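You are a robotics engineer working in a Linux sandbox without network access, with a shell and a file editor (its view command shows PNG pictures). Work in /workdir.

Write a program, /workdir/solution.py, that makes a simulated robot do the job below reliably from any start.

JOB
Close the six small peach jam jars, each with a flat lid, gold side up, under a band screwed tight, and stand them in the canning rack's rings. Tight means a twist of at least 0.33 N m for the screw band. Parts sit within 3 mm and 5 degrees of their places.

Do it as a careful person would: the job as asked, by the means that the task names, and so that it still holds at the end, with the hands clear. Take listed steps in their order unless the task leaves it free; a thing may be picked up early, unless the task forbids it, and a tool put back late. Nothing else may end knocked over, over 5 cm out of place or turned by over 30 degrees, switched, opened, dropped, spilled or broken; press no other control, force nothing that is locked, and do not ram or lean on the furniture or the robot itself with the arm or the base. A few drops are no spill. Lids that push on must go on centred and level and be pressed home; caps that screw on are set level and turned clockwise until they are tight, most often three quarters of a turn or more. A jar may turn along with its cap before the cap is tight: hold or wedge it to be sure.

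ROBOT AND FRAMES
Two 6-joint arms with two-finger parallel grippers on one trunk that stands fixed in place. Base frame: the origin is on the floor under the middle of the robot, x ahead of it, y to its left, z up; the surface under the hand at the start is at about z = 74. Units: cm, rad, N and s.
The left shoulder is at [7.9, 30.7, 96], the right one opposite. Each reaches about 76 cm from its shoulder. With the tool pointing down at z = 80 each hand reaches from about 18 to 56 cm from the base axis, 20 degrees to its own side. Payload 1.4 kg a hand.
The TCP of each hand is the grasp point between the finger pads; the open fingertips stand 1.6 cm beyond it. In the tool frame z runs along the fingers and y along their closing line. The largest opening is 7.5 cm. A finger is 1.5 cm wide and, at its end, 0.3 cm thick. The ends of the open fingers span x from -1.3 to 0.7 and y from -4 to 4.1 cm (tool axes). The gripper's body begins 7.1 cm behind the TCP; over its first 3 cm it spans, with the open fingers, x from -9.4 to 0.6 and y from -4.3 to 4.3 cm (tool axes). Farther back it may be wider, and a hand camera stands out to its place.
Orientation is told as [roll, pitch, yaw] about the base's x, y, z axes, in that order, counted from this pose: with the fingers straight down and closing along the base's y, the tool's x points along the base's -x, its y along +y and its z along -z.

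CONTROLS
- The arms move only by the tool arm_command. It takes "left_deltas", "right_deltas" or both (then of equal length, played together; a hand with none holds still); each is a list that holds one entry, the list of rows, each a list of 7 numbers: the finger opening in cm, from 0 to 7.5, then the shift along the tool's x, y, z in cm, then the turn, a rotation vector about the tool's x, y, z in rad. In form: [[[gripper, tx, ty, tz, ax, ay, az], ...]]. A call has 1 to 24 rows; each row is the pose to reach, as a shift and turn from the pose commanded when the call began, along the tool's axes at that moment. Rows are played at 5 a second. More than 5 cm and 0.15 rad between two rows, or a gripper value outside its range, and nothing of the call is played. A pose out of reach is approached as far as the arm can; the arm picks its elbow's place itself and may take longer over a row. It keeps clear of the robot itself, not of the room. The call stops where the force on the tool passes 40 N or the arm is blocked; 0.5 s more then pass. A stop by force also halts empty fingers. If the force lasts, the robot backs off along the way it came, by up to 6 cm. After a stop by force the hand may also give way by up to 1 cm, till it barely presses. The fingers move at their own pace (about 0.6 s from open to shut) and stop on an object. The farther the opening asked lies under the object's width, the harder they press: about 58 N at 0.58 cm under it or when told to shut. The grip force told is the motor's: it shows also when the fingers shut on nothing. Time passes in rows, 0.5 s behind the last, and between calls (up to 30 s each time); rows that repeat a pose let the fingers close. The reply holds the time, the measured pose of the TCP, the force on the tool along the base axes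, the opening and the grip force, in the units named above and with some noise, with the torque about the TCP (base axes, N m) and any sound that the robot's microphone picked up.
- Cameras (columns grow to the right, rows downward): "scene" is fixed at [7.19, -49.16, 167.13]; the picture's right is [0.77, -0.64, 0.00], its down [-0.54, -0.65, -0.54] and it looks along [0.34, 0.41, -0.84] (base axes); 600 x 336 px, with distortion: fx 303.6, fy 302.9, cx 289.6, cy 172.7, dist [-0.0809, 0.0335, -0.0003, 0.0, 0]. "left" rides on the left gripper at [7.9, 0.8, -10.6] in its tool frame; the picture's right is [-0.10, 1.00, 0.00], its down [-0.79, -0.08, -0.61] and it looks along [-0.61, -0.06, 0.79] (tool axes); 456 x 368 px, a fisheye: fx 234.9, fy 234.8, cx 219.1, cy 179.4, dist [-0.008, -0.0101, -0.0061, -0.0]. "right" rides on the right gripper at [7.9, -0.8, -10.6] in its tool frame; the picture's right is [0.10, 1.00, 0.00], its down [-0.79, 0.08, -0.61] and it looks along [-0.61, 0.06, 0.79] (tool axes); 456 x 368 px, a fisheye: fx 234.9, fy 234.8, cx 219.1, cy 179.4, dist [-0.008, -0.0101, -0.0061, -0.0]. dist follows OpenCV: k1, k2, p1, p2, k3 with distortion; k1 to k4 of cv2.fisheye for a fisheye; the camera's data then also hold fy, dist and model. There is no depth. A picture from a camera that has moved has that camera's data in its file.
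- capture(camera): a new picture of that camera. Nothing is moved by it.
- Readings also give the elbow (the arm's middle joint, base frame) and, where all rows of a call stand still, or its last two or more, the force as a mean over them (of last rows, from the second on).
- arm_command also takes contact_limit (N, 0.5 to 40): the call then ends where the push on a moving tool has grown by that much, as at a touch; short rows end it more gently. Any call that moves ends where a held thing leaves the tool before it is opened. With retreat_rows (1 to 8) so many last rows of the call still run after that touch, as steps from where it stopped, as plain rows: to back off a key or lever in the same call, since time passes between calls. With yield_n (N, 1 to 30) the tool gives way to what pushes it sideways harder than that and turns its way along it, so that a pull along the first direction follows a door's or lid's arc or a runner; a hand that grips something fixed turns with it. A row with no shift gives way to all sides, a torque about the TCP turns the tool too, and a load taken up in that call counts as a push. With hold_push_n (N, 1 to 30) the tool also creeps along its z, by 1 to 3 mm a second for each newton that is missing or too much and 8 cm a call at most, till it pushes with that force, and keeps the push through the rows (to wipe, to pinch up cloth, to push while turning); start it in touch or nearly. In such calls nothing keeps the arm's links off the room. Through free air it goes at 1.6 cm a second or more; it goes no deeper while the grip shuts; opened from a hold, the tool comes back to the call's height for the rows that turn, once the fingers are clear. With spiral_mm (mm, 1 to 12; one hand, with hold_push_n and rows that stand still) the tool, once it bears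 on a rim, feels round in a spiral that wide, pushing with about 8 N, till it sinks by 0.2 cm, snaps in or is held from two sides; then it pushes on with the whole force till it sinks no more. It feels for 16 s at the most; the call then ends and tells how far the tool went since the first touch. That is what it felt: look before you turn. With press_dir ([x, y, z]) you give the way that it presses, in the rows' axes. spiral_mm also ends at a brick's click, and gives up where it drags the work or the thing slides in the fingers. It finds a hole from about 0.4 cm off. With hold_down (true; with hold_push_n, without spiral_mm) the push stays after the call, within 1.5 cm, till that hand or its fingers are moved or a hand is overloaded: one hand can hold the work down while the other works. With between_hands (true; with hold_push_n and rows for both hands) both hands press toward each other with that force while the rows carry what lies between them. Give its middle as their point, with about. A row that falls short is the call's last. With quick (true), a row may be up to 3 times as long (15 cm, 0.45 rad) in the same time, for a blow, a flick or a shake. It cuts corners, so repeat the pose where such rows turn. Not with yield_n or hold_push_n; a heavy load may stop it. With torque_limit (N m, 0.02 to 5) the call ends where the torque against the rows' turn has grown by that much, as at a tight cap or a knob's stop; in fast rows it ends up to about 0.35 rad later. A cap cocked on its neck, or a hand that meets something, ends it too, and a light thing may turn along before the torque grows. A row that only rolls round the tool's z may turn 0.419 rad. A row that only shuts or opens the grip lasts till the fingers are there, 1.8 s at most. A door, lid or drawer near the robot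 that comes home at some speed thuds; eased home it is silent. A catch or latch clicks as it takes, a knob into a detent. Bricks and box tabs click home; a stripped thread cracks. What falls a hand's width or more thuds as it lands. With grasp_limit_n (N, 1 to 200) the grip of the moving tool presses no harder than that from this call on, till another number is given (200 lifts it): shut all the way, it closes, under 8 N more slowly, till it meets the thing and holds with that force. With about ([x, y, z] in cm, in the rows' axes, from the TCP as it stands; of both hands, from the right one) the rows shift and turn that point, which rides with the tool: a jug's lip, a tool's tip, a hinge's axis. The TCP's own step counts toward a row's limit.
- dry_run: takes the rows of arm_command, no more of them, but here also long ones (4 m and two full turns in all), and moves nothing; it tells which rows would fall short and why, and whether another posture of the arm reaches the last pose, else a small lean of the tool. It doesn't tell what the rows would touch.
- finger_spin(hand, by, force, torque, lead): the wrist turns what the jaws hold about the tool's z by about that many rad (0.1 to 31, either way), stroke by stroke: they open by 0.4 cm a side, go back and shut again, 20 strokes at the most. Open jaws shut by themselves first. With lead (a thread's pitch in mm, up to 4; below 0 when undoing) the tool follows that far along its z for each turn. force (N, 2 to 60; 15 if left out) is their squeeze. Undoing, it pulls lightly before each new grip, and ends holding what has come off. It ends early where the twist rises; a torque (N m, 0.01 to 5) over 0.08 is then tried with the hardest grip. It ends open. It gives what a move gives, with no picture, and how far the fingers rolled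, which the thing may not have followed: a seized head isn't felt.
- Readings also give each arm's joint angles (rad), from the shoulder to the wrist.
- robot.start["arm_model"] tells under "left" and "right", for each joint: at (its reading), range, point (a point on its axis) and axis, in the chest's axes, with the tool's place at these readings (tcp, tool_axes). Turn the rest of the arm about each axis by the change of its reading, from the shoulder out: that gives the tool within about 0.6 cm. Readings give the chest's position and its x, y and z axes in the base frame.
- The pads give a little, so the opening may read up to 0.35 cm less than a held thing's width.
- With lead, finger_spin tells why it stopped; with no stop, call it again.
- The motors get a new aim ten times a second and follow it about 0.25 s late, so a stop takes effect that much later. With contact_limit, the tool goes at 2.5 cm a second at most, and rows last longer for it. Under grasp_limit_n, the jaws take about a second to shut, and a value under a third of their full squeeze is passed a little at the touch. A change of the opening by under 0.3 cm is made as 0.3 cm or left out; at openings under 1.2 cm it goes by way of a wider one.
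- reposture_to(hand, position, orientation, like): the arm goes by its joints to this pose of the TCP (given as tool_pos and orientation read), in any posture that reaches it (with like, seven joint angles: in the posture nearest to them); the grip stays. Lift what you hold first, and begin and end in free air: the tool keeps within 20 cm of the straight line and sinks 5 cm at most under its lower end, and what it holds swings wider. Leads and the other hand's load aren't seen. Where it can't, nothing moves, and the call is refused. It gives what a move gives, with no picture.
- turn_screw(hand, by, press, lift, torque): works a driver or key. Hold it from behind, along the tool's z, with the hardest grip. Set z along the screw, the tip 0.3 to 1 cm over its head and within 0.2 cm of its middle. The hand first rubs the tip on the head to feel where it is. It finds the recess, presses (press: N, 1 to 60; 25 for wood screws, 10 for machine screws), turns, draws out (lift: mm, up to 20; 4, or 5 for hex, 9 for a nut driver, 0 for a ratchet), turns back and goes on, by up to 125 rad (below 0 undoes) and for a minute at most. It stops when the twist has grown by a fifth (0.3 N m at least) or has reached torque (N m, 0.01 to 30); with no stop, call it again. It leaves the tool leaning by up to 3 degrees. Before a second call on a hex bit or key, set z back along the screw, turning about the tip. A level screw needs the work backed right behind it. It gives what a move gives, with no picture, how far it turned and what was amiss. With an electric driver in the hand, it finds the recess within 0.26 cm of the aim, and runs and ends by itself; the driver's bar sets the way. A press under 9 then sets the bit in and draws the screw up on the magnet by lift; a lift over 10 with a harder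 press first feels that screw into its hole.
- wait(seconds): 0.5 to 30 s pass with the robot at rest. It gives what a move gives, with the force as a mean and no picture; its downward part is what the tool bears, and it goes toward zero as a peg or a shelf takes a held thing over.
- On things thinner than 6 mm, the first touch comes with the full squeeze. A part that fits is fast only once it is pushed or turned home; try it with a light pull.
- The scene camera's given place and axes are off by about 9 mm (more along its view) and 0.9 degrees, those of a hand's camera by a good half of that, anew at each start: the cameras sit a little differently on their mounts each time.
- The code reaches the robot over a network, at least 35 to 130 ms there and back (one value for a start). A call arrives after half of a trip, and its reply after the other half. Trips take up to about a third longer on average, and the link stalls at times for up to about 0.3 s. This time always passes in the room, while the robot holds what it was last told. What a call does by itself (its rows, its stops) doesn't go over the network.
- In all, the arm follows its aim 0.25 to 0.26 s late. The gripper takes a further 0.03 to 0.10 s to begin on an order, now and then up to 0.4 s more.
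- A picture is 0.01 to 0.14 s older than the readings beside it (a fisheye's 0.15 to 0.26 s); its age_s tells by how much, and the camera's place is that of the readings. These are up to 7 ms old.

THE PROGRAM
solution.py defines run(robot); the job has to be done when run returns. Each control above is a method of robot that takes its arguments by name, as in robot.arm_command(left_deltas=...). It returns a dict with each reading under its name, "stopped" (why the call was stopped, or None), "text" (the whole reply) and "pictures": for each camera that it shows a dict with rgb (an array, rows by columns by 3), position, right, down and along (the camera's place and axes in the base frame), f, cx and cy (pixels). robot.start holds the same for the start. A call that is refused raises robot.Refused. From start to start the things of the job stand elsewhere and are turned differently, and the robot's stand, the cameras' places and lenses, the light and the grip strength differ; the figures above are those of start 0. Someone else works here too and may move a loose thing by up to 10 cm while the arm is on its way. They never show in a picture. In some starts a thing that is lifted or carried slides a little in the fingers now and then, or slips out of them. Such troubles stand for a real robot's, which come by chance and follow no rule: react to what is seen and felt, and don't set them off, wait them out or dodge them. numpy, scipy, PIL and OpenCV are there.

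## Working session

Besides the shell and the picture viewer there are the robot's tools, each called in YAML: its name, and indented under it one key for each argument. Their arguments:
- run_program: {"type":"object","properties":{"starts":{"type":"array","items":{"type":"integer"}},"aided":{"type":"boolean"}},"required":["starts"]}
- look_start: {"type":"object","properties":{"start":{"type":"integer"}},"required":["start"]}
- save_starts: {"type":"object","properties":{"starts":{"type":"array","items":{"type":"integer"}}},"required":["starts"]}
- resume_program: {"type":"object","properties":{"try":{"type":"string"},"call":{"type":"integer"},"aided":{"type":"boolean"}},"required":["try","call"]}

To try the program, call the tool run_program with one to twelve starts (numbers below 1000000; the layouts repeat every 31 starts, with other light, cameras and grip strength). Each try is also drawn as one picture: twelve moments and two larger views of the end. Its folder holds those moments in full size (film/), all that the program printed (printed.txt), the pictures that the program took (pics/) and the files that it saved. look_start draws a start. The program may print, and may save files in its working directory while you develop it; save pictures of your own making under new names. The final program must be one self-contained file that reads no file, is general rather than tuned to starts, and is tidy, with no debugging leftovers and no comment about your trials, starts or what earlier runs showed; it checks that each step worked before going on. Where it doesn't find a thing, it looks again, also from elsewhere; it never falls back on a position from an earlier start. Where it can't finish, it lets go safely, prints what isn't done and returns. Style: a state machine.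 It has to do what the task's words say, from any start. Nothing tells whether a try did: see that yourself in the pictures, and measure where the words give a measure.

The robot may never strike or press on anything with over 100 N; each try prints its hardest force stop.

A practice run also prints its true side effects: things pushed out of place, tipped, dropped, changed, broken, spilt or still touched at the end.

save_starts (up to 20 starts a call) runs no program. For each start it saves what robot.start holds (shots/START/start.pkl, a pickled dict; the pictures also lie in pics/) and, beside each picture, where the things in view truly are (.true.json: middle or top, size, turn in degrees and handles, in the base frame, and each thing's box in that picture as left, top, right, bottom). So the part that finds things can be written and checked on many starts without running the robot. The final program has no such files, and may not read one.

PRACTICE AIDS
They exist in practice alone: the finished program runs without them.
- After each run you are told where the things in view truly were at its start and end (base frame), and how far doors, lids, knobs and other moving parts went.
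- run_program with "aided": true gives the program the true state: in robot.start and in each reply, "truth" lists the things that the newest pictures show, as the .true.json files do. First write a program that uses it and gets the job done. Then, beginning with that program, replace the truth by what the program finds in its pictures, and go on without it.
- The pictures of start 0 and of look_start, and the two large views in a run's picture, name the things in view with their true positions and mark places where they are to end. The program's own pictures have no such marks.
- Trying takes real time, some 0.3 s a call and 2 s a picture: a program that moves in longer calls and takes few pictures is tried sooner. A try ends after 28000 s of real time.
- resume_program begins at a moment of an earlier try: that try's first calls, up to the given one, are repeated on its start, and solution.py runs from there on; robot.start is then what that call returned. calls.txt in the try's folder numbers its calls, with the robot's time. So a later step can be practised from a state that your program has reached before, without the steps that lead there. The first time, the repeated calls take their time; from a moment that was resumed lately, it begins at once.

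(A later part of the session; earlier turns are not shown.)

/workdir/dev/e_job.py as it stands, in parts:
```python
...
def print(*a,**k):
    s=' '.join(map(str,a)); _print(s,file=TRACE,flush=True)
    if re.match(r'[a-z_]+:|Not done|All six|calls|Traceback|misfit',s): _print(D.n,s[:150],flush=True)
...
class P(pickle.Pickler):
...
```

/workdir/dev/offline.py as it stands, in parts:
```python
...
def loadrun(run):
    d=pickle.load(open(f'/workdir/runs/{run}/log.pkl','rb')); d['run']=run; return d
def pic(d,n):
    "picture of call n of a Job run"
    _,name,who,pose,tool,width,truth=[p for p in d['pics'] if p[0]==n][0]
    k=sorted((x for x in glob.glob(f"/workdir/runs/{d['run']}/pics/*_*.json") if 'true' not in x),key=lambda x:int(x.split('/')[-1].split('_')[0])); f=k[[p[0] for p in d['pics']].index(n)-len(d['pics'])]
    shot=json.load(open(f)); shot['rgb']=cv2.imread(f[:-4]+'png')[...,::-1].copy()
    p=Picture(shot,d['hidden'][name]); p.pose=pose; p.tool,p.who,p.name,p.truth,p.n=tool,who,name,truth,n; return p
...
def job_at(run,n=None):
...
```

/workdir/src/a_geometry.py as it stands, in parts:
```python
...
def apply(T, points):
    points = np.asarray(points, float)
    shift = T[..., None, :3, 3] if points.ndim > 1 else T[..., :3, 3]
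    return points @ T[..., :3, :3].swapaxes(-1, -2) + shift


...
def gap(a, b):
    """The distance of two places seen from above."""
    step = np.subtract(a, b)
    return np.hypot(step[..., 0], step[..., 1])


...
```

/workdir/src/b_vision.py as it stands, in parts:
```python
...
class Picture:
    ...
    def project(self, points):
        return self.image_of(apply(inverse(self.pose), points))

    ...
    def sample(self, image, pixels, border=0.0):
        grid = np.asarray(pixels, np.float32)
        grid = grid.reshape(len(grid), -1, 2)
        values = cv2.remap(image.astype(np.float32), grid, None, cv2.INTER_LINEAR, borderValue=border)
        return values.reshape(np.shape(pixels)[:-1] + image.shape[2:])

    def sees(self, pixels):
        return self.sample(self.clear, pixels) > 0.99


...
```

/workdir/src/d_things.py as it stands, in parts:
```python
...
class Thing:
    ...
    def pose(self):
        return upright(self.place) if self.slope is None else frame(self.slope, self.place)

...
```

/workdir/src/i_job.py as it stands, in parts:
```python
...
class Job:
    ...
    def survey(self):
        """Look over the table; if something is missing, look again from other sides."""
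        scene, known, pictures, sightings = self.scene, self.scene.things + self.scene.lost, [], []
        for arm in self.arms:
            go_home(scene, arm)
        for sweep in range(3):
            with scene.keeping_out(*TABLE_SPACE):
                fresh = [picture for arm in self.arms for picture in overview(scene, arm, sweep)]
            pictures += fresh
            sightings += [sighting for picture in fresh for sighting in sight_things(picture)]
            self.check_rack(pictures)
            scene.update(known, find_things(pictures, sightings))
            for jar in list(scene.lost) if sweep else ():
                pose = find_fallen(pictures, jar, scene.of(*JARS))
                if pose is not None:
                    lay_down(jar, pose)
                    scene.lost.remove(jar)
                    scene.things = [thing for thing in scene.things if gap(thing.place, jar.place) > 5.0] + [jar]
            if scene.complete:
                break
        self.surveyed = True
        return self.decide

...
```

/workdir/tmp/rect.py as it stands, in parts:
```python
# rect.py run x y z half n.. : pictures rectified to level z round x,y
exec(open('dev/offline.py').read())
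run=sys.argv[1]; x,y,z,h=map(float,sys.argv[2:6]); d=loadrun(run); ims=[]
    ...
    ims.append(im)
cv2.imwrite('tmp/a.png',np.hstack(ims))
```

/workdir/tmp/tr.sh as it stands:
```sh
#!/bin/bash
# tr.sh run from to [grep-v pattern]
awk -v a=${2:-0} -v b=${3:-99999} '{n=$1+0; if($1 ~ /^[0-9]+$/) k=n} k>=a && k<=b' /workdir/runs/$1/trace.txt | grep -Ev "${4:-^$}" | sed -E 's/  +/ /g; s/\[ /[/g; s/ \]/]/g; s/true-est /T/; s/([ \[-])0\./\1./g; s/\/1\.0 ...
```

run_program:
  starts: [0,1,2,5,8,12,75,80]
  aided: true

```text
start 0: the program ran to its end; ended at 467 s after 256 calls; force stops 0; side effects: none; picture: runs/053_start0/film.png
truly, at the start (base frame, cm): canning rack middle [51.3, 3.7, 75.6], turned -88.0 degrees; small peach jam jar middle [43.5, 56.7, 78.9], turned 111.0 degrees; flat jam lid middle [42.4, -21.0, 76.0], turned -178.0 degrees; small peach jam jar middle [72.5, 40.2, 78.9], turned -143.0 degrees; flat jam lid middle [42.7, -31.0, 76.0], turned -178.0 degrees; small peach jam jar middle [37.0, 28.5, 78.9], turned 84.0 degrees; flat jam lid middle [43.0, -41.0, 76.0], turned -178.0 degrees; small peach jam jar middle [60.8, 51.6, 78.9], turned 48.0 degrees; flat jam lid middle [52.4, -20.7, 76.0], turned -178.0 degrees; small peach jam jar middle [49.4, 27.3, 78.9], turned 119.0 degrees; flat jam lid middle [52.7, -30.7, 76.0], turned -178.0 degrees; small peach jam jar middle [61.7, 30.3, 78.9], turned -105.0 degrees; flat jam lid middle [53.0, -40.7, 76.0], turned -178.0 degrees; screw band middle [31.4, -6.5, 74.8], turned 176.0 degrees; screw band middle [52.5, 40.7, 74.8], turned 164.0 degrees; screw band middle [31.6, -17.4, 74.8], turned 177.0 degrees
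truly, at the end (base frame, cm): canning rack middle [51.3, 3.7, 75.6], turned -88.0 degrees; small peach jam jar middle [43.5, 56.7, 78.9], turned 111.0 degrees; flat jam lid middle [42.2, -20.8, 76.0], turned -176.0 degrees; small peach jam jar middle [72.5, 40.2, 78.9], turned -143.0 degrees; flat jam lid middle [42.6, -30.9, 76.0], turned -179.0 degrees; small peach jam jar middle [37.0, 28.5, 78.9], turned 84.0 degrees; flat jam lid middle [42.6, -41.0, 76.0], turned 179.0 degrees; small peach jam jar middle [60.8, 51.6, 78.9], turned 48.0 degrees; flat jam lid middle [49.0, -24.6, 75.4], turned -177.0 degrees; small peach jam jar middle [49.4, 27.3, 78.9], turned 119.0 degrees; flat jam lid middle [52.6, -30.7, 76.0], turned -179.0 degrees; small peach jam jar middle [61.7, 30.3, 78.9], turned -105.0 degrees; flat jam lid middle [51.4, -41.0, 76.0], turned 171.0 degrees; screw band middle [31.4, -6.5, 74.8], turned 176.0 degrees; screw band middle [52.5, 40.7, 74.8], turned 164.0 degrees; screw band middle [31.6, -17.4, 74.8], turned 177.0 degrees
55 x: drop lid [ 50.45 -40.41  84.74]
69 x: drop lid [ 47.91 -24.47  82.02]
87 x: drop band [ 48.79 -43.58  78.92]
237 x: flat stray [ 48.06 -24.62  74.8 ] False True
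252 x: stopped in row 6 (right hand): the held thing left the tool; the commanded pose is now the measured one
256 x: end [('lid', array([ 51.98, -21.56,  74.85]), False)] 5 5
256 calls 256 setbacks 0 cpu 24

start 1: the program ran to its end; ended at 443 s after 243 calls; force stops 0; side effects: none; picture: runs/053_start1/film.png
truly, at the start (base frame, cm): canning rack middle [55.3, 13.9, 75.6], turned -92.0 degrees; small peach jam jar middle [48.9, 67.7, 78.9], turned -177.0 degrees; flat jam lid middle [49.9, -12.9, 76.0], turned -157.0 degrees; small peach jam jar middle [56.4, 49.6, 78.9], turned 75.0 degrees; flat jam lid middle [53.9, -22.1, 76.0], turned -157.0 degrees; small peach jam jar middle [35.6, 18.1, 78.9], turned -60.0 degrees; flat jam lid middle [57.8, -31.3, 76.0], turned -157.0 degrees; small peach jam jar middle [63.6, 64.4, 78.9], turned 80.0 degrees; flat jam lid middle [59.1, -8.9, 76.0], turned -157.0 degrees; small peach jam jar middle [62.0, 37.5, 78.9], turned -158.0 degrees; flat jam lid middle [63.1, -18.1, 76.0], turned -157.0 degrees; small peach jam jar middle [52.2, 37.4, 78.9], turned -3.0 degrees; flat jam lid middle [67.0, -27.3, 76.0], turned -157.0 degrees; screw band middle [35.5, -8.3, 74.8], turned 175.0 degrees; screw band middle [35.9, 33.7, 74.8], turned -51.0 degrees; screw band middle [38.0, 2.0, 74.8], turned 16.0 degrees
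truly, at the end (base frame, cm): canning rack middle [55.3, 13.9, 75.6], turned -92.0 degrees; small peach jam jar middle [48.9, 67.7, 78.9], turned -177.0 degrees; flat jam lid middle [51.6, -15.1, 76.0], turned -153.0 degrees; small peach jam jar middle [56.4, 49.6, 78.9], turned 75.0 degrees; flat jam lid middle [53.6, -20.9, 76.1], turned -162.0 degrees; small peach jam jar middle [35.6, 18.1, 78.9], turned -60.0 degrees; flat jam lid middle [57.8, -31.3, 76.0], turned -157.0 degrees; small peach jam jar middle [63.6, 64.4, 78.9], turned 80.0 degrees; flat jam lid middle [59.1, -8.9, 76.0], turned -157.0 degrees; small peach jam jar middle [62.0, 37.5, 78.9], turned -158.0 degrees; flat jam lid middle [62.8, -18.4, 76.0], turned -123.0 degrees; small peach jam jar middle [52.2, 37.4, 78.9], turned -3.0 degrees; flat jam lid middle [67.0, -27.3, 76.0], turned -157.0 degrees; screw band middle [35.5, -8.3, 74.8], turned 175.0 degrees; screw band middle [35.9, 33.7, 74.8], turned -51.0 degrees; screw band middle [38.0, 2.0, 74.8], turned 16.0 degrees
56 x: drop lid [ 67.55 -18.98  81.79]
76 x: drop lid [ 52.28 -16.5   81.84]
91 x: drop band [43.67  3.12 82.37]
217 x: flat stray [ 71.4  -15.57  74.  ] False True
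242 x: end [] 6 5
243 calls 243 setbacks 0 cpu 23

start 2: the program ran to its end; ended at 489 s after 268 calls; force stops 0; side effects: none; picture: runs/053_start2/film.png
truly, at the start (base frame, cm): canning rack middle [44.7, 15.6, 75.6], turned -7.0 degrees; small peach jam jar middle [62.7, 56.6, 78.9], turned -141.0 degrees; flat jam lid middle [48.5, -8.3, 76.0], turned 171.0 degrees; small peach jam jar middle [42.8, 59.6, 78.9], turned 41.0 degrees; flat jam lid middle [46.9, -18.1, 76.0], turned 171.0 degrees; small peach jam jar middle [41.0, 32.4, 78.9], turned -174.0 degrees; flat jam lid middle [45.3, -28.0, 76.0], turned 171.0 degrees; small peach jam jar middle [48.9, 48.2, 78.9], turned 90.0 degrees; flat jam lid middle [58.4, -9.9, 76.0], turned 171.0 degrees; small peach jam jar middle [61.7, 33.9, 78.9], turned -87.0 degrees; flat jam lid middle [56.8, -19.8, 76.0], turned 171.0 degrees; small peach jam jar middle [52.4, 35.7, 78.9], turned 82.0 degrees; flat jam lid middle [55.1, -29.6, 76.0], turned 171.0 degrees; screw band middle [33.2, -6.1, 74.8], turned -104.0 degrees; screw band middle [30.2, 32.2, 74.8], turned -79.0 degrees; screw band middle [31.2, -26.3, 74.8], turned -179.0 degrees
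truly, at the end (base frame, cm): canning rack middle [44.7, 15.6, 75.6], turned -7.0 degrees; small peach jam jar middle [62.7, 56.6, 78.9], turned -141.0 degrees; small peach jam jar middle [42.8, 59.6, 78.9], turned 41.0 degrees; flat jam lid middle [46.8, -18.1, 76.0], turned 174.0 degrees; small peach jam jar middle [41.0, 32.4, 78.9], turned -174.0 degrees; flat jam lid middle [45.3, -28.0, 76.0], turned 171.0 degrees; small peach jam jar middle [48.9, 48.2, 78.9], turned 90.0 degrees; flat jam lid middle [58.4, -9.9, 76.0], turned 171.0 degrees; small peach jam jar middle [61.7, 33.9, 78.9], turned -87.0 degrees; flat jam lid middle [57.1, -19.6, 76.0], turned 150.0 degrees; small peach jam jar middle [52.4, 35.7, 78.9], turned 82.0 degrees; flat jam lid middle [55.1, -29.6, 76.0], turned 170.0 degrees; screw band middle [33.2, -6.1, 74.8], turned -104.0 degrees; screw band middle [30.2, 32.2, 74.8], turned -79.0 degrees; screw band middle [44.3, -23.3, 77.0], turned -170.0 degrees; screw band middle [35.0, 42.3, 74.8], turned -169.0 degrees
57 x: drop lid [ 48.99 -10.75  82.05]
74 x: drop lid [ 55.86 -23.09  79.06]
90 x: drop band [ 44.02 -22.44  82.44]
266 x: end [] 6 5
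268 calls 268 setbacks 0 cpu 24

start 5: the program ran to its end; ended at 387 s after 227 calls; force stops 0; side effects: none; picture: runs/053_start5/film.png
truly, at the start (base frame, cm): canning rack middle [48.6, 8.7, 75.6], turned -89.0 degrees; small peach jam jar middle [51.3, 44.0, 78.9], turned 32.0 degrees; flat jam lid middle [44.2, -16.8, 76.0], turned 176.0 degrees; small peach jam jar middle [30.8, 16.5, 78.9], turned -146.0 degrees; flat jam lid middle [43.5, -26.8, 76.0], turned 176.0 degrees; small peach jam jar middle [63.6, 18.4, 78.9], turned -176.0 degrees; flat jam lid middle [42.7, -36.8, 76.0], turned 176.0 degrees; small peach jam jar middle [65.2, 59.5, 78.9], turned 154.0 degrees; flat jam lid middle [54.2, -17.6, 76.0], turned 176.0 degrees; small peach jam jar middle [63.3, 33.3, 78.9], turned 124.0 degrees; flat jam lid middle [53.5, -27.5, 76.0], turned 176.0 degrees; small peach jam jar middle [48.8, 30.9, 78.9], turned -163.0 degrees; flat jam lid middle [52.7, -37.5, 76.0], turned 176.0 degrees; screw band middle [30.5, -8.2, 74.8], turned 151.0 degrees; screw band middle [32.0, 28.4, 74.8], turned -8.0 degrees; screw band middle [30.5, -22.0, 74.8], turned 100.0 degrees
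truly, at the end (base frame, cm): canning rack middle [48.6, 8.7, 75.6], turned -89.0 degrees; small peach jam jar middle [51.3, 44.0, 78.9], turned 32.0 degrees; flat jam lid middle [44.2, -16.8, 76.0], turned 176.0 degrees; small peach jam jar middle [30.8, 16.5, 78.9], turned -146.0 degrees; flat jam lid middle [43.4, -26.8, 76.0], turned 175.0 degrees; small peach jam jar middle [63.6, 18.4, 78.9], turned -176.0 degrees; flat jam lid middle [42.7, -37.1, 76.0], turned 169.0 degrees; small peach jam jar middle [65.2, 59.5, 78.9], turned 154.0 degrees; flat jam lid middle [54.2, -17.6, 76.0], turned 176.0 degrees; small peach jam jar middle [63.3, 33.3, 78.9], turned 124.0 degrees; flat jam lid middle [53.3, -27.4, 76.0], turned 172.0 degrees; small peach jam jar middle [48.8, 30.9, 78.9], turned -163.0 degrees; flat jam lid middle [52.7, -37.4, 76.0], turned -141.0 degrees; screw band middle [30.5, -8.2, 74.8], turned 151.0 degrees; screw band middle [32.0, 28.4, 74.8], turned -8.0 degrees; screw band middle [30.5, -22.0, 74.8], turned 100.0 degrees
55 x: drop lid [ 50.3  -27.56  79.08]
71 x: drop lid [ 50.06 -34.31  78.89]
89 x: drop band [37.76 -6.09 82.79]
202 x: flat stray [ 49.04 -34.41  74.8 ] False True
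226 x: end [] 6 6
227 calls 227 setbacks 0 cpu 19

start 8: the program ran to its end; ended at 477 s after 270 calls; force stops 0; side effects: none; picture: runs/053_start8/film.png
truly, at the start (base frame, cm): canning rack middle [44.8, 2.9, 75.6], turned 179.0 degrees; small peach jam jar middle [50.6, 56.9, 78.9], turned -178.0 degrees; flat jam lid middle [49.8, -22.8, 76.0], turned -158.0 degrees; small peach jam jar middle [51.6, 36.7, 78.9], turned -120.0 degrees; flat jam lid middle [53.5, -32.1, 76.0], turned -158.0 degrees; small peach jam jar middle [66.0, 32.6, 78.9], turned -88.0 degrees; flat jam lid middle [57.2, -41.3, 76.0], turned -158.0 degrees; small peach jam jar middle [72.4, 43.9, 78.9], turned -59.0 degrees; flat jam lid middle [59.1, -19.1, 76.0], turned -158.0 degrees; small peach jam jar middle [47.8, 20.1, 78.9], turned -139.0 degrees; flat jam lid middle [62.8, -28.3, 76.0], turned -158.0 degrees; small peach jam jar middle [62.5, 20.0, 78.9], turned 151.0 degrees; flat jam lid middle [66.5, -37.6, 76.0], turned -158.0 degrees; screw band middle [39.1, -16.0, 74.8], turned -180.0 degrees; screw band middle [36.2, 29.5, 74.8], turned 84.0 degrees; screw band middle [38.6, -26.7, 74.8], turned 154.0 degrees
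truly, at the end (base frame, cm): canning rack middle [44.8, 2.9, 75.6], turned 179.0 degrees; small peach jam jar middle [50.6, 56.9, 78.9], turned -178.0 degrees; flat jam lid middle [45.8, -26.5, 76.0], turned -131.0 degrees; small peach jam jar middle [51.6, 36.7, 78.9], turned -120.0 degrees; flat jam lid middle [52.3, -34.5, 76.0], turned -150.0 degrees; small peach jam jar middle [66.0, 32.6, 78.9], turned -88.0 degrees; flat jam lid middle [57.3, -43.2, 76.0], turned -150.0 degrees; small peach jam jar middle [72.4, 43.9, 78.9], turned -59.0 degrees; flat jam lid middle [58.8, -19.1, 75.7], turned -163.0 degrees; small peach jam jar middle [47.8, 20.1, 78.9], turned -139.0 degrees; flat jam lid middle [61.0, -29.6, 76.0], turned -150.0 degrees; small peach jam jar middle [62.5, 20.0, 78.9], turned 151.0 degrees; flat jam lid middle [66.0, -38.3, 76.0], turned -150.0 degrees; screw band middle [39.1, -16.0, 74.8], turned -180.0 degrees; screw band middle [36.2, 29.5, 74.8], turned 84.0 degrees; screw band middle [54.4, -22.4, 76.5], turned 124.0 degrees
56 x: drop lid [ 55.89 -12.87  83.56]
74 x: drop lid [ 45.83 -19.72  80.95]
91 x: drop band [ 53.46 -19.79  80.5 ]
269 x: end [] 6 5
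270 calls 270 setbacks 0 cpu 25

start 12: the program ran to its end; ended at 413 s after 232 calls; force stops 0; side effects: none; picture: runs/053_start12/film.png
truly, at the start (base frame, cm): canning rack middle [48.3, -0.9, 75.6], turned -89.0 degrees; small peach jam jar middle [66.5, 47.6, 78.9], turned -141.0 degrees; flat jam lid middle [48.8, -26.5, 76.0], turned -171.0 degrees; small peach jam jar middle [28.1, 20.6, 78.9], turned -124.0 degrees; flat jam lid middle [50.4, -36.3, 76.0], turned -171.0 degrees; small peach jam jar middle [63.5, 2.7, 78.9], turned -105.0 degrees; flat jam lid middle [52.0, -46.2, 76.0], turned -171.0 degrees; small peach jam jar middle [54.6, 42.7, 78.9], turned -172.0 degrees; flat jam lid middle [58.7, -24.9, 76.0], turned -171.0 degrees; small peach jam jar middle [41.9, 31.2, 78.9], turned -93.0 degrees; flat jam lid middle [60.3, -34.7, 76.0], turned -171.0 degrees; small peach jam jar middle [42.0, 42.1, 78.9], turned 74.0 degrees; flat jam lid middle [61.9, -44.6, 76.0], turned -171.0 degrees; screw band middle [29.9, -14.7, 74.8], turned 69.0 degrees; screw band middle [29.7, 31.4, 74.8], turned -107.0 degrees; screw band middle [34.6, -32.4, 74.8], turned -157.0 degrees
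truly, at the end (base frame, cm): canning rack middle [48.3, -0.9, 75.6], turned -89.0 degrees; small peach jam jar middle [66.5, 47.6, 78.9], turned -141.0 degrees; flat jam lid middle [48.9, -26.6, 76.0], turned -170.0 degrees; small peach jam jar middle [28.1, 20.6, 78.9], turned -124.0 degrees; flat jam lid middle [52.1, -33.4, 75.6], turned -173.0 degrees; small peach jam jar middle [63.5, 2.7, 78.9], turned -105.0 degrees; flat jam lid middle [50.7, -35.9, 76.8], turned -115.0 degrees; small peach jam jar middle [54.6, 42.7, 78.9], turned -172.0 degrees; flat jam lid middle [59.3, -24.1, 76.0], turned -171.0 degrees; small peach jam jar middle [41.9, 31.2, 78.9], turned -93.0 degrees; flat jam lid middle [60.3, -34.7, 76.0], turned -171.0 degrees; small peach jam jar middle [42.0, 42.1, 78.9], turned 74.0 degrees; flat jam lid middle [61.9, -44.6, 76.0], turned -171.0 degrees; screw band middle [55.1, -29.6, 75.9], turned 39.0 degrees; screw band middle [29.7, 31.4, 74.8], turned -107.0 degrees; screw band middle [34.6, -32.4, 74.8], turned -157.0 degrees
55 x: drop lid [ 51.69 -33.05  80.6 ]
72 x: drop lid [ 53.32 -40.19  79.27]
87 x: drop band [ 54.   -29.78  79.01]
205 x: flat stray [ 53.78 -40.67  74.8 ] False True
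231 x: end [] 5 5
232 calls 232 setbacks 0 cpu 21

start 75: the program ran to its end; ended at 501 s after 272 calls; force stops 0; side effects: none; picture: runs/053_start75/film.png
truly, at the start (base frame, cm): canning rack middle [33.8, 11.2, 75.6], turned 178.0 degrees; small peach jam jar middle [31.3, 55.8, 78.9], turned -106.0 degrees; flat jam lid middle [33.5, -7.5, 76.0], turned 180.0 degrees; small peach jam jar middle [19.6, 27.1, 78.9], turned 100.0 degrees; flat jam lid middle [33.5, -17.5, 76.0], turned 180.0 degrees; small peach jam jar middle [43.3, 46.8, 78.9], turned 3.0 degrees; flat jam lid middle [33.5, -27.5, 76.0], turned 180.0 degrees; small peach jam jar middle [51.4, 61.3, 78.9], turned -115.0 degrees; flat jam lid middle [43.5, -7.5, 76.0], turned 180.0 degrees; small peach jam jar middle [45.3, 30.8, 78.9], turned 112.0 degrees; flat jam lid middle [43.5, -17.5, 76.0], turned 180.0 degrees; small peach jam jar middle [54.3, 42.0, 78.9], turned -170.0 degrees; flat jam lid middle [43.5, -27.5, 76.0], turned 180.0 degrees; screw band middle [53.2, -16.6, 74.8], turned -12.0 degrees; screw band middle [29.4, 38.0, 74.8], turned -18.0 degrees; screw band middle [23.8, -17.8, 74.8], turned -24.0 degrees
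truly, at the end (base frame, cm): canning rack middle [33.8, 11.2, 75.6], turned 178.0 degrees; small peach jam jar middle [31.3, 55.8, 78.9], turned -106.0 degrees; flat jam lid middle [33.3, -7.7, 76.0], turned -166.0 degrees; small peach jam jar middle [19.6, 27.1, 78.9], turned 100.0 degrees; flat jam lid middle [26.5, -23.5, 74.8], turned -129.0 degrees; small peach jam jar middle [43.3, 46.8, 78.9], turned 3.0 degrees; flat jam lid middle [33.6, -27.4, 76.0], turned -166.0 degrees; small peach jam jar middle [51.4, 61.3, 78.9], turned -115.0 degrees; small peach jam jar middle [45.3, 30.8, 78.9], turned 112.0 degrees; flat jam lid middle [43.5, -17.5, 76.0], turned -180.0 degrees; small peach jam jar middle [54.3, 42.0, 78.9], turned -170.0 degrees; flat jam lid middle [43.5, -27.5, 76.0], turned 180.0 degrees; screw band middle [52.8, -16.5, 74.8], turned -15.0 degrees; screw band middle [29.4, 38.0, 74.8], turned -18.0 degrees; screw band middle [23.8, -17.8, 74.8], turned -25.0 degrees; screw band middle [19.6, 49.6, 74.8], turned 76.0 degrees
62 x: drop lid [ 32.63 -24.64  83.09]
76 x: drop lid [ 42.53 -10.86  84.12]
92 x: drop band [ 59.69 -16.87  83.87]
230 x: flat stray [ 40.16 -12.92  74.8 ] False True
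255 x: flat stray [ 59.39 -17.29  76.22] True True
266 x: the right hand does not hold the lid
272 x: end [('lid', array([ 58.77, -16.99,  76.24]), True)] 6 5
272 calls 272 setbacks 0 cpu 25

start 80: the program ran to its end; ended at 407 s after 230 calls; force stops 0; side effects: none; picture: runs/053_start80/film.png
truly, at the start (base frame, cm): canning rack middle [40.3, 13.6, 75.6], turned -90.0 degrees; small peach jam jar middle [31.9, 64.7, 78.9], turned 119.0 degrees; flat jam lid middle [33.1, -13.2, 76.0], turned -171.0 degrees; small peach jam jar middle [22.2, 47.0, 78.9], turned -147.0 degrees; flat jam lid middle [34.6, -23.1, 76.0], turned -171.0 degrees; small peach jam jar middle [33.7, 39.7, 78.9], turned -167.0 degrees; flat jam lid middle [36.2, -33.0, 76.0], turned -171.0 degrees; small peach jam jar middle [49.7, 56.4, 78.9], turned 2.0 degrees; flat jam lid middle [43.0, -11.7, 76.0], turned -171.0 degrees; small peach jam jar middle [62.3, 44.8, 78.9], turned -121.0 degrees; flat jam lid middle [44.5, -21.6, 76.0], turned -171.0 degrees; small peach jam jar middle [48.3, 39.0, 78.9], turned -164.0 degrees; flat jam lid middle [46.1, -31.5, 76.0], turned -171.0 degrees; screw band middle [20.1, 1.8, 74.8], turned -95.0 degrees; screw band middle [21.1, 35.4, 74.8], turned -170.0 degrees; screw band middle [23.2, -16.3, 74.8], turned 101.0 degrees
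truly, at the end (base frame, cm): canning rack middle [40.3, 13.6, 75.6], turned -90.0 degrees; small peach jam jar middle [31.9, 64.7, 78.9], turned 119.0 degrees; flat jam lid middle [33.1, -13.2, 76.0], turned -172.0 degrees; small peach jam jar middle [22.2, 47.0, 78.9], turned -147.0 degrees; flat jam lid middle [35.9, -25.1, 76.0], turned -165.0 degrees; small peach jam jar middle [33.7, 39.7, 78.9], turned -167.0 degrees; flat jam lid middle [35.3, -24.4, 76.4], turned -169.0 degrees; small peach jam jar middle [49.7, 56.4, 78.9], turned 2.0 degrees; small peach jam jar middle [62.3, 44.8, 78.9], turned -121.0 degrees; flat jam lid middle [44.5, -21.7, 76.0], turned -171.0 degrees; small peach jam jar middle [48.3, 39.0, 78.9], turned -164.0 degrees; flat jam lid middle [46.0, -36.3, 75.0], turned -176.0 degrees; screw band middle [20.1, 1.8, 74.8], turned -95.0 degrees; screw band middle [21.1, 35.4, 74.8], turned -170.0 degrees; screw band middle [23.2, -16.3, 74.8], turned 101.0 degrees; screw band middle [23.1, 24.1, 74.8], turned 161.0 degrees
61 x: drop lid [ 37.62 -27.48  83.06]
75 x: drop lid [ 46.28 -34.98  83.45]
90 x: drop band [ 33.61 -18.44  80.57]
229 x: end [] 4 5
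230 calls 230 setbacks 0 cpu 22
```

```bash
cd /workdir; for s in 0 1 2 5 8 12 75 80; do echo "== $s"; tmp/tr.sh 053_start$s 0 9999 | grep -E "POSE|x:|doubtful|SHIFT" | grep -v "x: drop" | sed "s/'//g"; done
```

```text
== 0
 {open jar: 6, lid: 6, band: 6} doubtful 0 ledge 16.9
 {open jar: 6, lid: 5, band: 5} doubtful 2 ledge 16.9
 208 POSE lid from [48.51 -24.69 74.] n3 [48.07 -24.62 75.06] tilt 1 true [47.99 -24.65 75.] 0
 214 POSE lid from [49.05 -40.63 74.] n3 [48.84 -40.49 75.69] tilt 16 true [48.46 -40.45 75.8] 17
214 SHIFT right lid [48.89 -40.47 75.5] lean .15 .0 > [43.32 -40.95 75.8] .0
x: flat stray [48.06 -24.62 74.8] False True
237 SHIFT right lid [48.06 -24.62 74.8] lean .15 .0 > [52.65 -20.63 75.8] .0
x: stopped in row 6 (right hand): the held thing left the tool; the commanded pose is now the measured one
x: end [(lid, array([51.98, -21.56, 74.85]), False)] 5 5
== 1
 {open jar: 6, lid: 6, band: 6} doubtful 0 ledge 16.4
 {open jar: 6, lid: 6, band: 5} doubtful 2 ledge 16.4
 211 POSE lid from [71.27 -15.78 74.] n3 [71.4 -15.57 74.19] tilt 0 true [71.15 -15.54 74.2] 0
 217 POSE lid from [51.84 -14.72 75.8] n3 [51.8 -14.65 76.1] tilt 2 true [51.93 -14.63 76.] 0
x: flat stray [71.4 -15.57 74.] False True
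217 SHIFT right lid [71.4 -15.57 74.] lean .75 .0 > [63.37 -17.68 75.8] .0
x: end [] 6 5
== 2
 {open jar: 6, lid: 6, band: 6} doubtful 0 ledge 15.8
 {open jar: 6, lid: 6, band: 5} doubtful 2 ledge 15.8
 211 POSE lid from [48.86 -11.67 75.8] n3 [49.26 -11.51 75.48] tilt 12 true [49.5 -11.53 75.6] 13
 217 POSE lid from [56.64 -22.79 74.] n3 [55.66 -22.72 75.73] tilt 15 true [55.94 -22.56 75.7] 16
217 SHIFT right lid [55.67 -22.67 75.54] lean .45 .8 > [56.21 -19.65 75.8] .0
242 SHIFT right lid [49.25 -11.47 75.28] lean .30 .8 > [47.86 -8.07 75.8] .0
x: end [] 6 5
== 5
 {open jar: 6, lid: 6, band: 6} doubtful 0 ledge 17.1
 {open jar: 6, lid: 6, band: 6} doubtful 3 ledge 17.1
 137 POSE lid from [50.84 -27.91 75.8] n3 [50.81 -27.84 75.83] tilt 10 true [50.7 -27.75 75.6] 14
 143 POSE lid from [49.44 -34.67 74.] n3 [49.03 -34.4 75.] tilt 3 true [48.94 -34.16 75.] 0
 149 POSE band from [38.2 -5.96 74.] n3 [38.12 -5.98 75.73] tilt 8 true [31.17 -7.98 74.8] 0
149 SHIFT right lid [50.84 -27.84 75.63] lean .45 .0 > [54.32 -27.18 75.8] .0
174 SHIFT right band [38.02 -6.01 74.96] lean .15 .0 > [30.09 4.04 74.] .5
x: flat stray [49.04 -34.41 74.8] False True
202 SHIFT right lid [49.04 -34.41 74.8] lean .15 .0 > [53.7 -37.25 75.8] .0
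x: end [] 6 6
== 8
 {open jar: 6, lid: 6, band: 6} doubtful 0 ledge 16.1
 {open jar: 6, lid: 6, band: 5} doubtful 2 ledge 16.1
 212 POSE lid from [56.08 -13.08 74.] n3 [56.07 -13.14 74.51] tilt 6 true [55.84 -13.07 74.5] 6
 218 POSE lid from [45.78 -19.45 74.] n3 [45.52 -19.59 74.96] tilt 16 true [45.3 -19.41 74.9] 16
218 SHIFT right lid [45.56 -19.62 74.77] lean .15 -.25 > [49.51 -22.62 75.8] .0
244 SHIFT right lid [56.07 -13.16 74.31] lean .60 .0 > [58.79 -18.95 75.8] .0
x: end [] 6 5
== 12
 {open jar: 6, lid: 6, band: 6} doubtful 0 ledge 16.4
 {open jar: 6, lid: 5, band: 5} doubtful 1 ledge 16.4
 205 POSE lid from [54.32 -40.84 74.] n3 [53.78 -40.67 75.14] tilt 0 true [53.84 -40.59 75.] 0
x: flat stray [53.78 -40.67 74.8] False True
205 SHIFT right lid [53.78 -40.67 74.8] lean .15 -.8 > [50.59 -36.1 75.8] .0
x: end [] 5 5
== 75
 {open jar: 6, lid: 6, band: 6} doubtful 2 ledge 18.6
 42 POSE lid from [46.95 -29.04 74.] n3 [45.76 -27.68 75.93] tilt 2 true [45.13 -27.67 76.] 0
 48 POSE lid from [36.41 -28.79 74.] n3 [35.64 -27.74 76.09] tilt 1 true [35.13 -27.57 76.] 0
 {open jar: 6, lid: 6, band: 5} doubtful 3 ledge 18.6
 192 POSE lid from [40.61 -13.14 74.] n3 [40.16 -12.93 75.09] tilt 2 true [39.88 -12.92 75.1] 3
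 198 POSE lid from [34.86 -25.95 75.8] n3 [34.73 -25.77 76.13] tilt 21 true [34.25 -25.56 75.9] 20
 204 POSE lid from [60.71 -18.09 74.] n3 [59.44 -17.29 76.41] tilt 14 true [45.23 -17.67 76.] 0
204 SHIFT right lid [34.75 -25.84 75.94] lean .15 .0 > [35.63 -27.74 75.8] .0
x: flat stray [40.16 -12.92 74.8] False True
230 SHIFT right lid [40.16 -12.92 74.8] lean .15 -.25 > [35.6 -7.61 75.8] .0
x: flat stray [59.39 -17.29 76.22] True True
255 SHIFT right lid [59.39 -17.29 76.22] lean .90 .0 > [35.54 -17.67 75.8] .25
x: the right hand does not hold the lid
x: end [(lid, array([58.77, -16.99, 76.24]), True)] 6 5
== 80
 {open jar: 6, lid: 6, band: 6} doubtful 1 ledge 17.2
 47 POSE lid from [37.24 -33.59 74.] n3 [36.68 -33.29 75.95] tilt 1 true [36.41 -33.26 76.] 0
 {open jar: 6, lid: 4, band: 5} doubtful 1 ledge 17.2
 209 POSE lid from [39.8 -28.76 74.] n3 [39.42 -28.71 75.34] tilt 7 true [39.15 -28.68 75.3] 7
209 SHIFT right lid [39.41 -28.69 75.14] lean .00 .25 > [35.02 -23.34 75.8] .0
x: end [] 4 5
```

```bash
cd /workdir; cat > tmp/board.py <<'E'
# board.py run:n ... : the survey picture after call n that shows the board best, rectified
exec(open('dev/offline.py').read())
ims=[]
for a in sys.argv[1:]:
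    run,n=a.split(':'); J=job_at(run,int(n)); d=J.d; c=np.mean(J.scene.posts,axis=0); h=22
    C=[p for p in d['pics'] if int(n)<p[0]<int(n)+45 and p[1]=='right' and p[2]=='overview']
    g=np.arange(-h,h,2*h/350); P=np.stack(np.meshgrid(c[0]-g,c[1]-g,[75.8],indexing='ij'),-1)[:,:,0]
    ps=[pic(d,p[0]) for p in C]; p=max(ps,key=lambda p:p.sees(p.project(P[60:-60:8,40:-40:8])).mean()-0.005*gap(p.pose[:3,3],c))
    im=np.clip(p.sample(p.rgb,p.project(P)),0,255).astype(np.uint8)[...,::-1].copy(); cv2.putText(im,a[4:],(4,14),0,.5,(255,0,0)); ims.append(im)
ims+=[0*ims[0]]*(-len(ims)%4)
cv2.imwrite('tmp/a.png',np.vstack([np.hstack(ims[i:i+4]) for i in range(0,len(ims),4)]))
E
python3 tmp/board.py 053_start0:88 053_start1:92 053_start2:91 053_start5:90 053_start8:92 053_start12:88 053_start75:93 053_start80:91
```

```text
numpy/_core/fromnumeric.py:3860: RuntimeWarning: Mean of empty slice.
  return _methods._mean(a, axis=axis, dtype=dtype,
numpy/_core/_methods.py:144: RuntimeWarning: invalid value encountered in scalar divide
  ret = ret.dtype.type(ret / rcount)
Traceback (most recent call last):
  File "/workdir/tmp/board.py", line 7, in <module>
    g=np.arange(-h,h,2*h/350); P=np.stack(np.meshgrid(c[0]-g,c[1]-g,[75.8],indexing='ij'),-1)[:,:,0]
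                                                      ~^^^
IndexError: invalid index to scalar variable.
```

View /workdir/tmp/a.png

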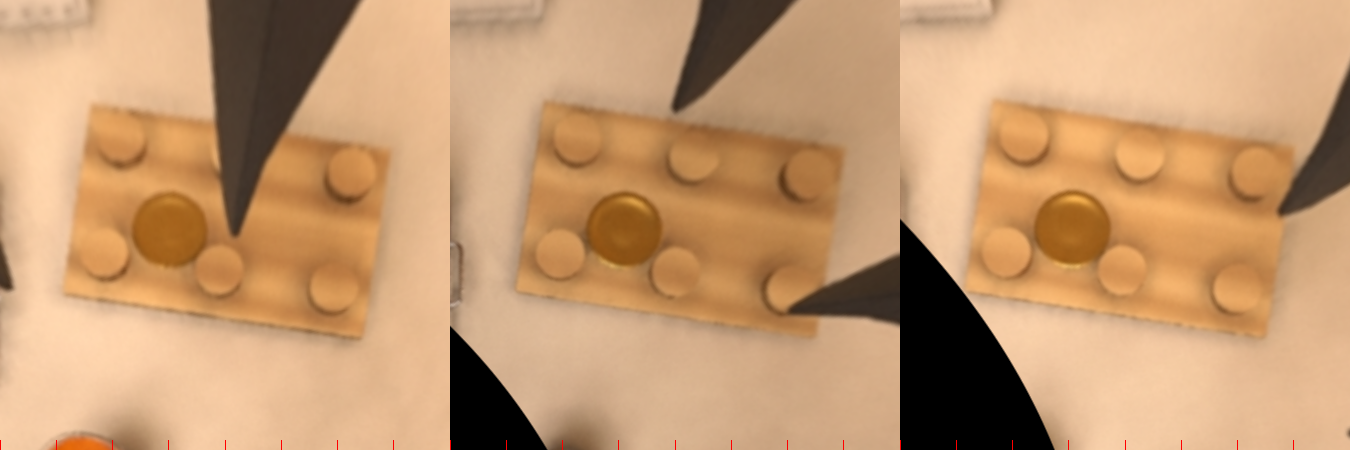

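```bash
cd /workdir; sed -i "s/run,n=a.split(':'); J=job_at(run,int(n)); d=J.d;/run,k=a.split(':'); n=[n for n,c in sorted(loadrun(run)['chk'].items()) if c[0]=='survey'][int(k)]; J=job_at(run,n); d=J.d;/" tmp/board.py; python3 tmp/board.py 053_start0:1 053_start1:1 053_start2:1 053_start5:1 053_start8:1 053_start12:1 053_start75:1 053_start80:1
```

```text
(no output)
```

View /workdir/tmp/a.png

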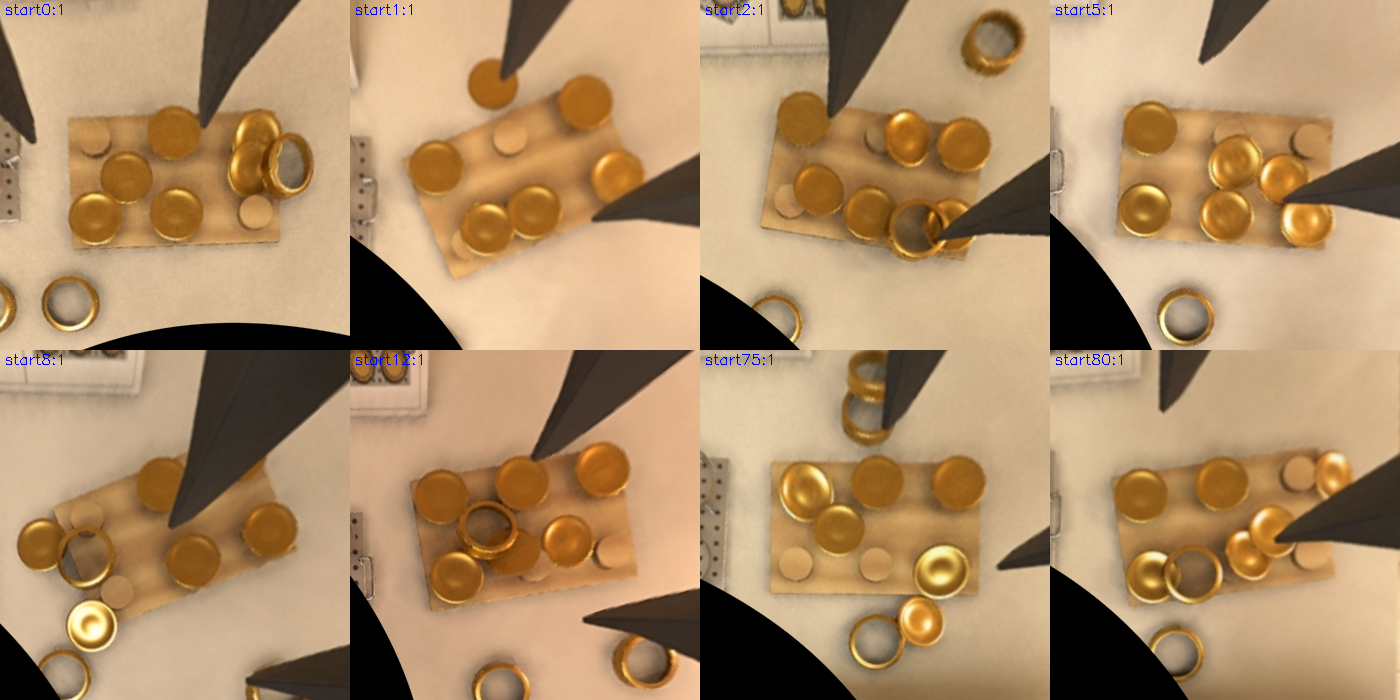

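```bash
cd /workdir; tmp/tr.sh 053_start8 218 270 "x: drop" | cut -c1-125; python3 - <<'E'
exec(open('/workdir/dev/offline.py').read())
d=loadrun('053_start8')
for p in d['pics']:
    if p[0]>=212: print(p[0],p[2],[np.round(apply(d['M'],t['centre']),1).tolist()+[t['tilt']] for t in p[6] if 'lid' in t['name'] and t['centre'][1]<-26 and t['centre'][0]<56 and t['centre'][1]>-38][:1])
for e in d['log']:
    if 222<=e[0]<=262: print(e[0],np.array(e[3]['right_tool_pos']),e[3]['right_contact_force'],e[3]['right_finger_gap']) if abs(np.array(e[3]['right_contact_force'])).max()>2.5 else None
E
```

```text
 218 POSE lid from [45.78 -19.45 74.] n3 [45.52 -19.59 74.96] tilt 16 true [45.3 -19.41 74.9] 16
218 SHIFT right lid [45.56 -19.62 74.77] lean .15 -.25 > [49.51 -22.62 75.8] .0
 220 locate LID d[.02 .1 -.02] s0.88 T[-.28 .11 -1.26] t16
 223 last_loo LID d[.02 -.2 .02] s0.93 T[-.3 .32 -1.27] t16
 230 grasp [45.61 -19.41 74.71] F[-2.7 -.2 5.1] M[.06 .03 .03] w6.51
 231 lift [44.83 -19.95 75.59] F[.2 .6 -.3] M[.02 .01 .] w6.51
 232 check_ho LID d[.03 -.01 .11] s0.51 T[-.36 .24 -1.11] t13
 241 release [49.54 -22.55 76.14] F[-.7 -.4 5.2] M[.04 .04 .] w6.51
244 SHIFT right lid [56.07 -13.16 74.31] lean .60 .0 > [58.79 -18.95 75.8] .0
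 246 locate LID d[.03 .03 -.] s0.82 T[-.27 .05 -.41] t6
 249 last_loo LID d[-.04 -.28 -.02] s0.79 T[-.23 .33 -.39] t6
 259 grasp [56. -13.2 74.27] F[.7 2.1 7.6] M[-.21 -.1 .03] w6.51
 260 lift [54.56 -14.21 74.39] F[.6 1. 2.9] M[-.09 -.1 .03] w6.51
 261 check_ho LID d[.86 .19 .] s0.38 T[-1.59 -.04 -.58] t9
 267 release [58.64 -18.98 75.85] F[-1. -.8 .4] M[. -.03 -.02] w6.51
x: end [] 6 5
calls 270 setbacks 0 cpu 25
212 close_views [[52.9, -32.0, 76.0, 0]]
214 close_views [[52.9, -32.0, 76.0, 0]]
216 close_views [[52.9, -32.0, 76.0, 0]]
218 close_views [[52.9, -32.0, 76.0, 0]]
220 close_views [[52.9, -32.0, 76.0, 0]]
223 grasp [[52.9, -32.0, 76.0, 0]]
232 take [[52.9, -32.0, 76.0, 0]]
241 let_go [[52.9, -32.0, 76.0, 0]]
246 close_views [[52.9, -32.0, 76.0, 0]]
249 grasp [[52.9, -32.0, 76.0, 0]]
261 take [[52.3, -33.2, 76.0, 0]]
267 let_go [[45.3, -26.3, 76.0, 0]]
227 [ 45.5  -18.79  76.58] [-1.1, -0.2, 4.1] 7.48
228 [ 45.5  -18.79  76.55] [-2.0, 0.7, 5.2] 7.48
229 [ 45.5  -18.79  76.53] [-1.8, -1.0, 7.3] 7.48
230 [ 45.65 -18.63  76.46] [-2.7, -0.2, 5.1] 6.51
238 [ 49.93 -22.38  78.02] [-0.7, 0.6, 3.6] 6.51
239 [ 49.92 -22.35  77.99] [-1.0, -0.5, 4.5] 6.51
240 [ 49.92 -22.34  77.99] [-0.7, -0.4, 5.2] 6.51
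252 [ 56.29 -12.58  77.25] [-0.1, 1.3, 3.0] 7.48
254 [ 56.14 -12.63  77.17] [1.0, 0.8, 3.0] 7.5
255 [ 56.13 -12.63  77.14] [1.5, 2.1, 3.5] 7.48
256 [ 56.04 -12.67  77.11] [1.2, 1.6, 4.4] 7.48
257 [ 56.02 -12.68  77.04] [1.2, 2.5, 5.3] 7.48
258 [ 56.01 -12.66  76.94] [1.3, 2.4, 7.0] 7.48
259 [ 55.62 -12.76  76.51] [0.7, 2.1, 7.6] 6.51
260 [ 54.34 -13.73  76.59] [0.6, 1.0, 2.9] 6.51
```

```bash
cd /workdir; for a in 0:214 1:217 2:217 5:149 12:205 75:204 80:209; do s=${a%:*}; echo "== $s"; tmp/tr.sh 053_start$s ${a#*:} 9999 | grep -E "grasp|lift|check_ho|release|TOUCH|SHIFT" | sed -E 's/ M\[[^]]*\]//' | cut -c1-100; done
```

```text
== 0
214 SHIFT right lid [48.89 -40.47 75.5] lean .15 .0 > [43.32 -40.95 75.8] .0
 225 grasp [49.01 -40.45 75.59] F[-.7 .5 3.1] w6.54
 226 lift [48.59 -40.32 76.99] F[.1 .2 -.3] w6.54
 227 check_ho LID d[.14 .02 -.08] s0.56 T[-.68 -.04 -1.28] t16
 235 release [43.34 -40.99 75.77] F[-.5 -.7 .5] w6.54
237 SHIFT right lid [48.06 -24.62 74.8] lean .15 .0 > [52.65 -20.63 75.8] .0
 249 grasp [48.16 -24.76 74.85] F[-.5 -.8 5.1] w6.53
 250 lift [47.76 -24.85 75.75] F[. . .2] w6.53
 251 check_ho LID d[-.03 -.06 -.01] s0.72 T[-.25 .09 -.13] t1
 253 release [51.98 -21.56 78.94] F[-4.1 -.8 -1.2] w3.66
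== 1
217 SHIFT right lid [71.4 -15.57 74.] lean .75 .0 > [63.37 -17.68 75.8] .0
 227 grasp [71.37 -15.74 74.09] F[-1.8 -.2 2.5] w6.53
 228 lift [70.53 -15.88 74.65] F[-.5 -.3 -.1] w6.53
 229 check_ho LID d[.35 .08 -.04] s0.73 T[-.34 .06 -.2] t1
 239 release [63.52 -17.64 75.9] F[.1 -.6 .6] w6.53
== 2
217 SHIFT right lid [55.67 -22.67 75.54] lean .45 .8 > [56.21 -19.65 75.8] .0
 230 grasp [55.67 -22.52 75.52] F[-.7 -.4 1.2] w6.53
 231 lift [55.12 -22.43 76.83] F[.4 .2 -1.4] w6.53
 232 check_ho LID d[-.08 -.28 .05] s0.72 T[.29 .17 -1.29] t15
 239 release [56.41 -19.64 75.88] F[-.4 .4 2.4] w6.53
242 SHIFT right lid [49.25 -11.47 75.28] lean .30 .8 > [47.86 -8.07 75.8] .0
 255 grasp [49.4 -11.64 75.4] F[. 1. 3.6] w6.51
 256 lift [48.69 -11.86 76.43] F[.2 -.3 -.5] w6.51
 257 check_ho LID d[.06 .06 -.02] s0.69 T[.27 .03 -1.18] t13
 264 release [47.81 -8.06 75.85] F[. -.4 1.3] w6.51
== 5
149 SHIFT right lid [50.84 -27.84 75.63] lean .45 .0 > [54.32 -27.18 75.8] .0
 160 grasp [51. -27.91 75.67] F[.5 .1 1.3] w6.51
 161 lift [50.25 -28.12 77.28] F[-.5 -1. .3] w6.51
 162 check_ho LID d[.08 -.19 -.01] s0.65 T[-.36 .35 -1.03] t12
 171 release [54.43 -27.14 76.06] F[-.8 .4 2.5] w6.51
174 SHIFT right band [38.02 -6.01 74.96] lean .15 .0 > [30.09 4.04 74.] .5
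 189 grasp [37.99 -6.17 75.1] F[1.5 .3 -.1] w7.22
 190 lift [38.06 -6.15 77.41] F[-.5 .1 .4] w7.22
 191 check_ho BAND d[-.1 -.13 .06] s0.90/0.90 T[-6.8 -1.68 -3.45]
 200 release [30.1 4.02 74.16] F[.7 .1 2.1] w7.22
202 SHIFT right lid [49.04 -34.41 74.8] lean .15 .0 > [53.7 -37.25 75.8] .0
 213 grasp [49.07 -34.79 74.92] F[.2 .5 6.6] w6.51
 214 lift [48.73 -34.62 75.44] F[.4 -.3 -1.1] w6.51
 215 check_ho LID d[-.13 -.03 .01] s0.61 T[-.06 .29 -.23] t1
 224 release [53.65 -37.19 76.03] F[1.5 -1. 2.3] w6.51
== 12
205 SHIFT right lid [53.78 -40.67 74.8] lean .15 -.8 > [50.59 -36.1 75.8] .0
 218 grasp [53.74 -40.8 75.02] F[-2.4 .3 3.9] w6.57
 219 lift [53.61 -40.77 76.1] F[.3 . -1.] w6.57
 220 check_ho LID d[-.01 -.02 -.09] s0.73 T[.09 .21 -.32] t1
 226 TOUCH lower [-.16 .03 -.45] F[.6 -.3 6.1] w6.57
 228 release [50.7 -36.08 76.27] F[.6 .6 4.4] w6.57
== 75
204 SHIFT right lid [34.75 -25.84 75.94] lean .15 .0 > [35.63 -27.74 75.8] .0
 218 grasp [34.68 -25.75 75.73] F[.7 .2 2.4] w6.51
 219 lift [34.08 -26.03 77.07] F[-.4 .6 -1.1] w6.52
 220 check_ho LID d[.2 .02 .04] s0.86 T[-.4 .33 -1.2] t20
 228 release [35.66 -27.68 75.82] F[.1 -.9 1.5] w6.52
230 SHIFT right lid [40.16 -12.92 74.8] lean .15 -.25 > [35.6 -7.61 75.8] .0
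 243 grasp [40.3 -13.01 74.82] F[-1.2 -.5 3.9] w6.54
 244 lift [40.29 -12.86 76.28] F[.1 .7 -.4] w6.54
 245 check_ho LID d[.01 -.05 -.06] s0.79 T[-.41 -.04 -.03] t3
 253 release [35.5 -7.74 75.69] F[-.5 . 1.1] w6.54
255 SHIFT right lid [59.39 -17.29 76.22] lean .90 .0 > [35.54 -17.67 75.8] .25
== 80
209 SHIFT right lid [39.41 -28.69 75.14] lean .00 .25 > [35.02 -23.34 75.8] .0
 219 grasp [39.24 -28.58 75.24] F[.5 -.9 7.3] w6.55
 220 lift [38.7 -28.73 76.15] F[. -.6 -.4] w6.55
 221 check_ho LID d[.12 -. -.05] s0.70 T[-.09 .05 -.7] t7
 225 TOUCH lower [-.03 .01 -.53] F[-.3 -2.1 6.1] w6.53
 227 release [35.07 -23.35 76.82] F[.5 -.2 5.2] w6.53
```

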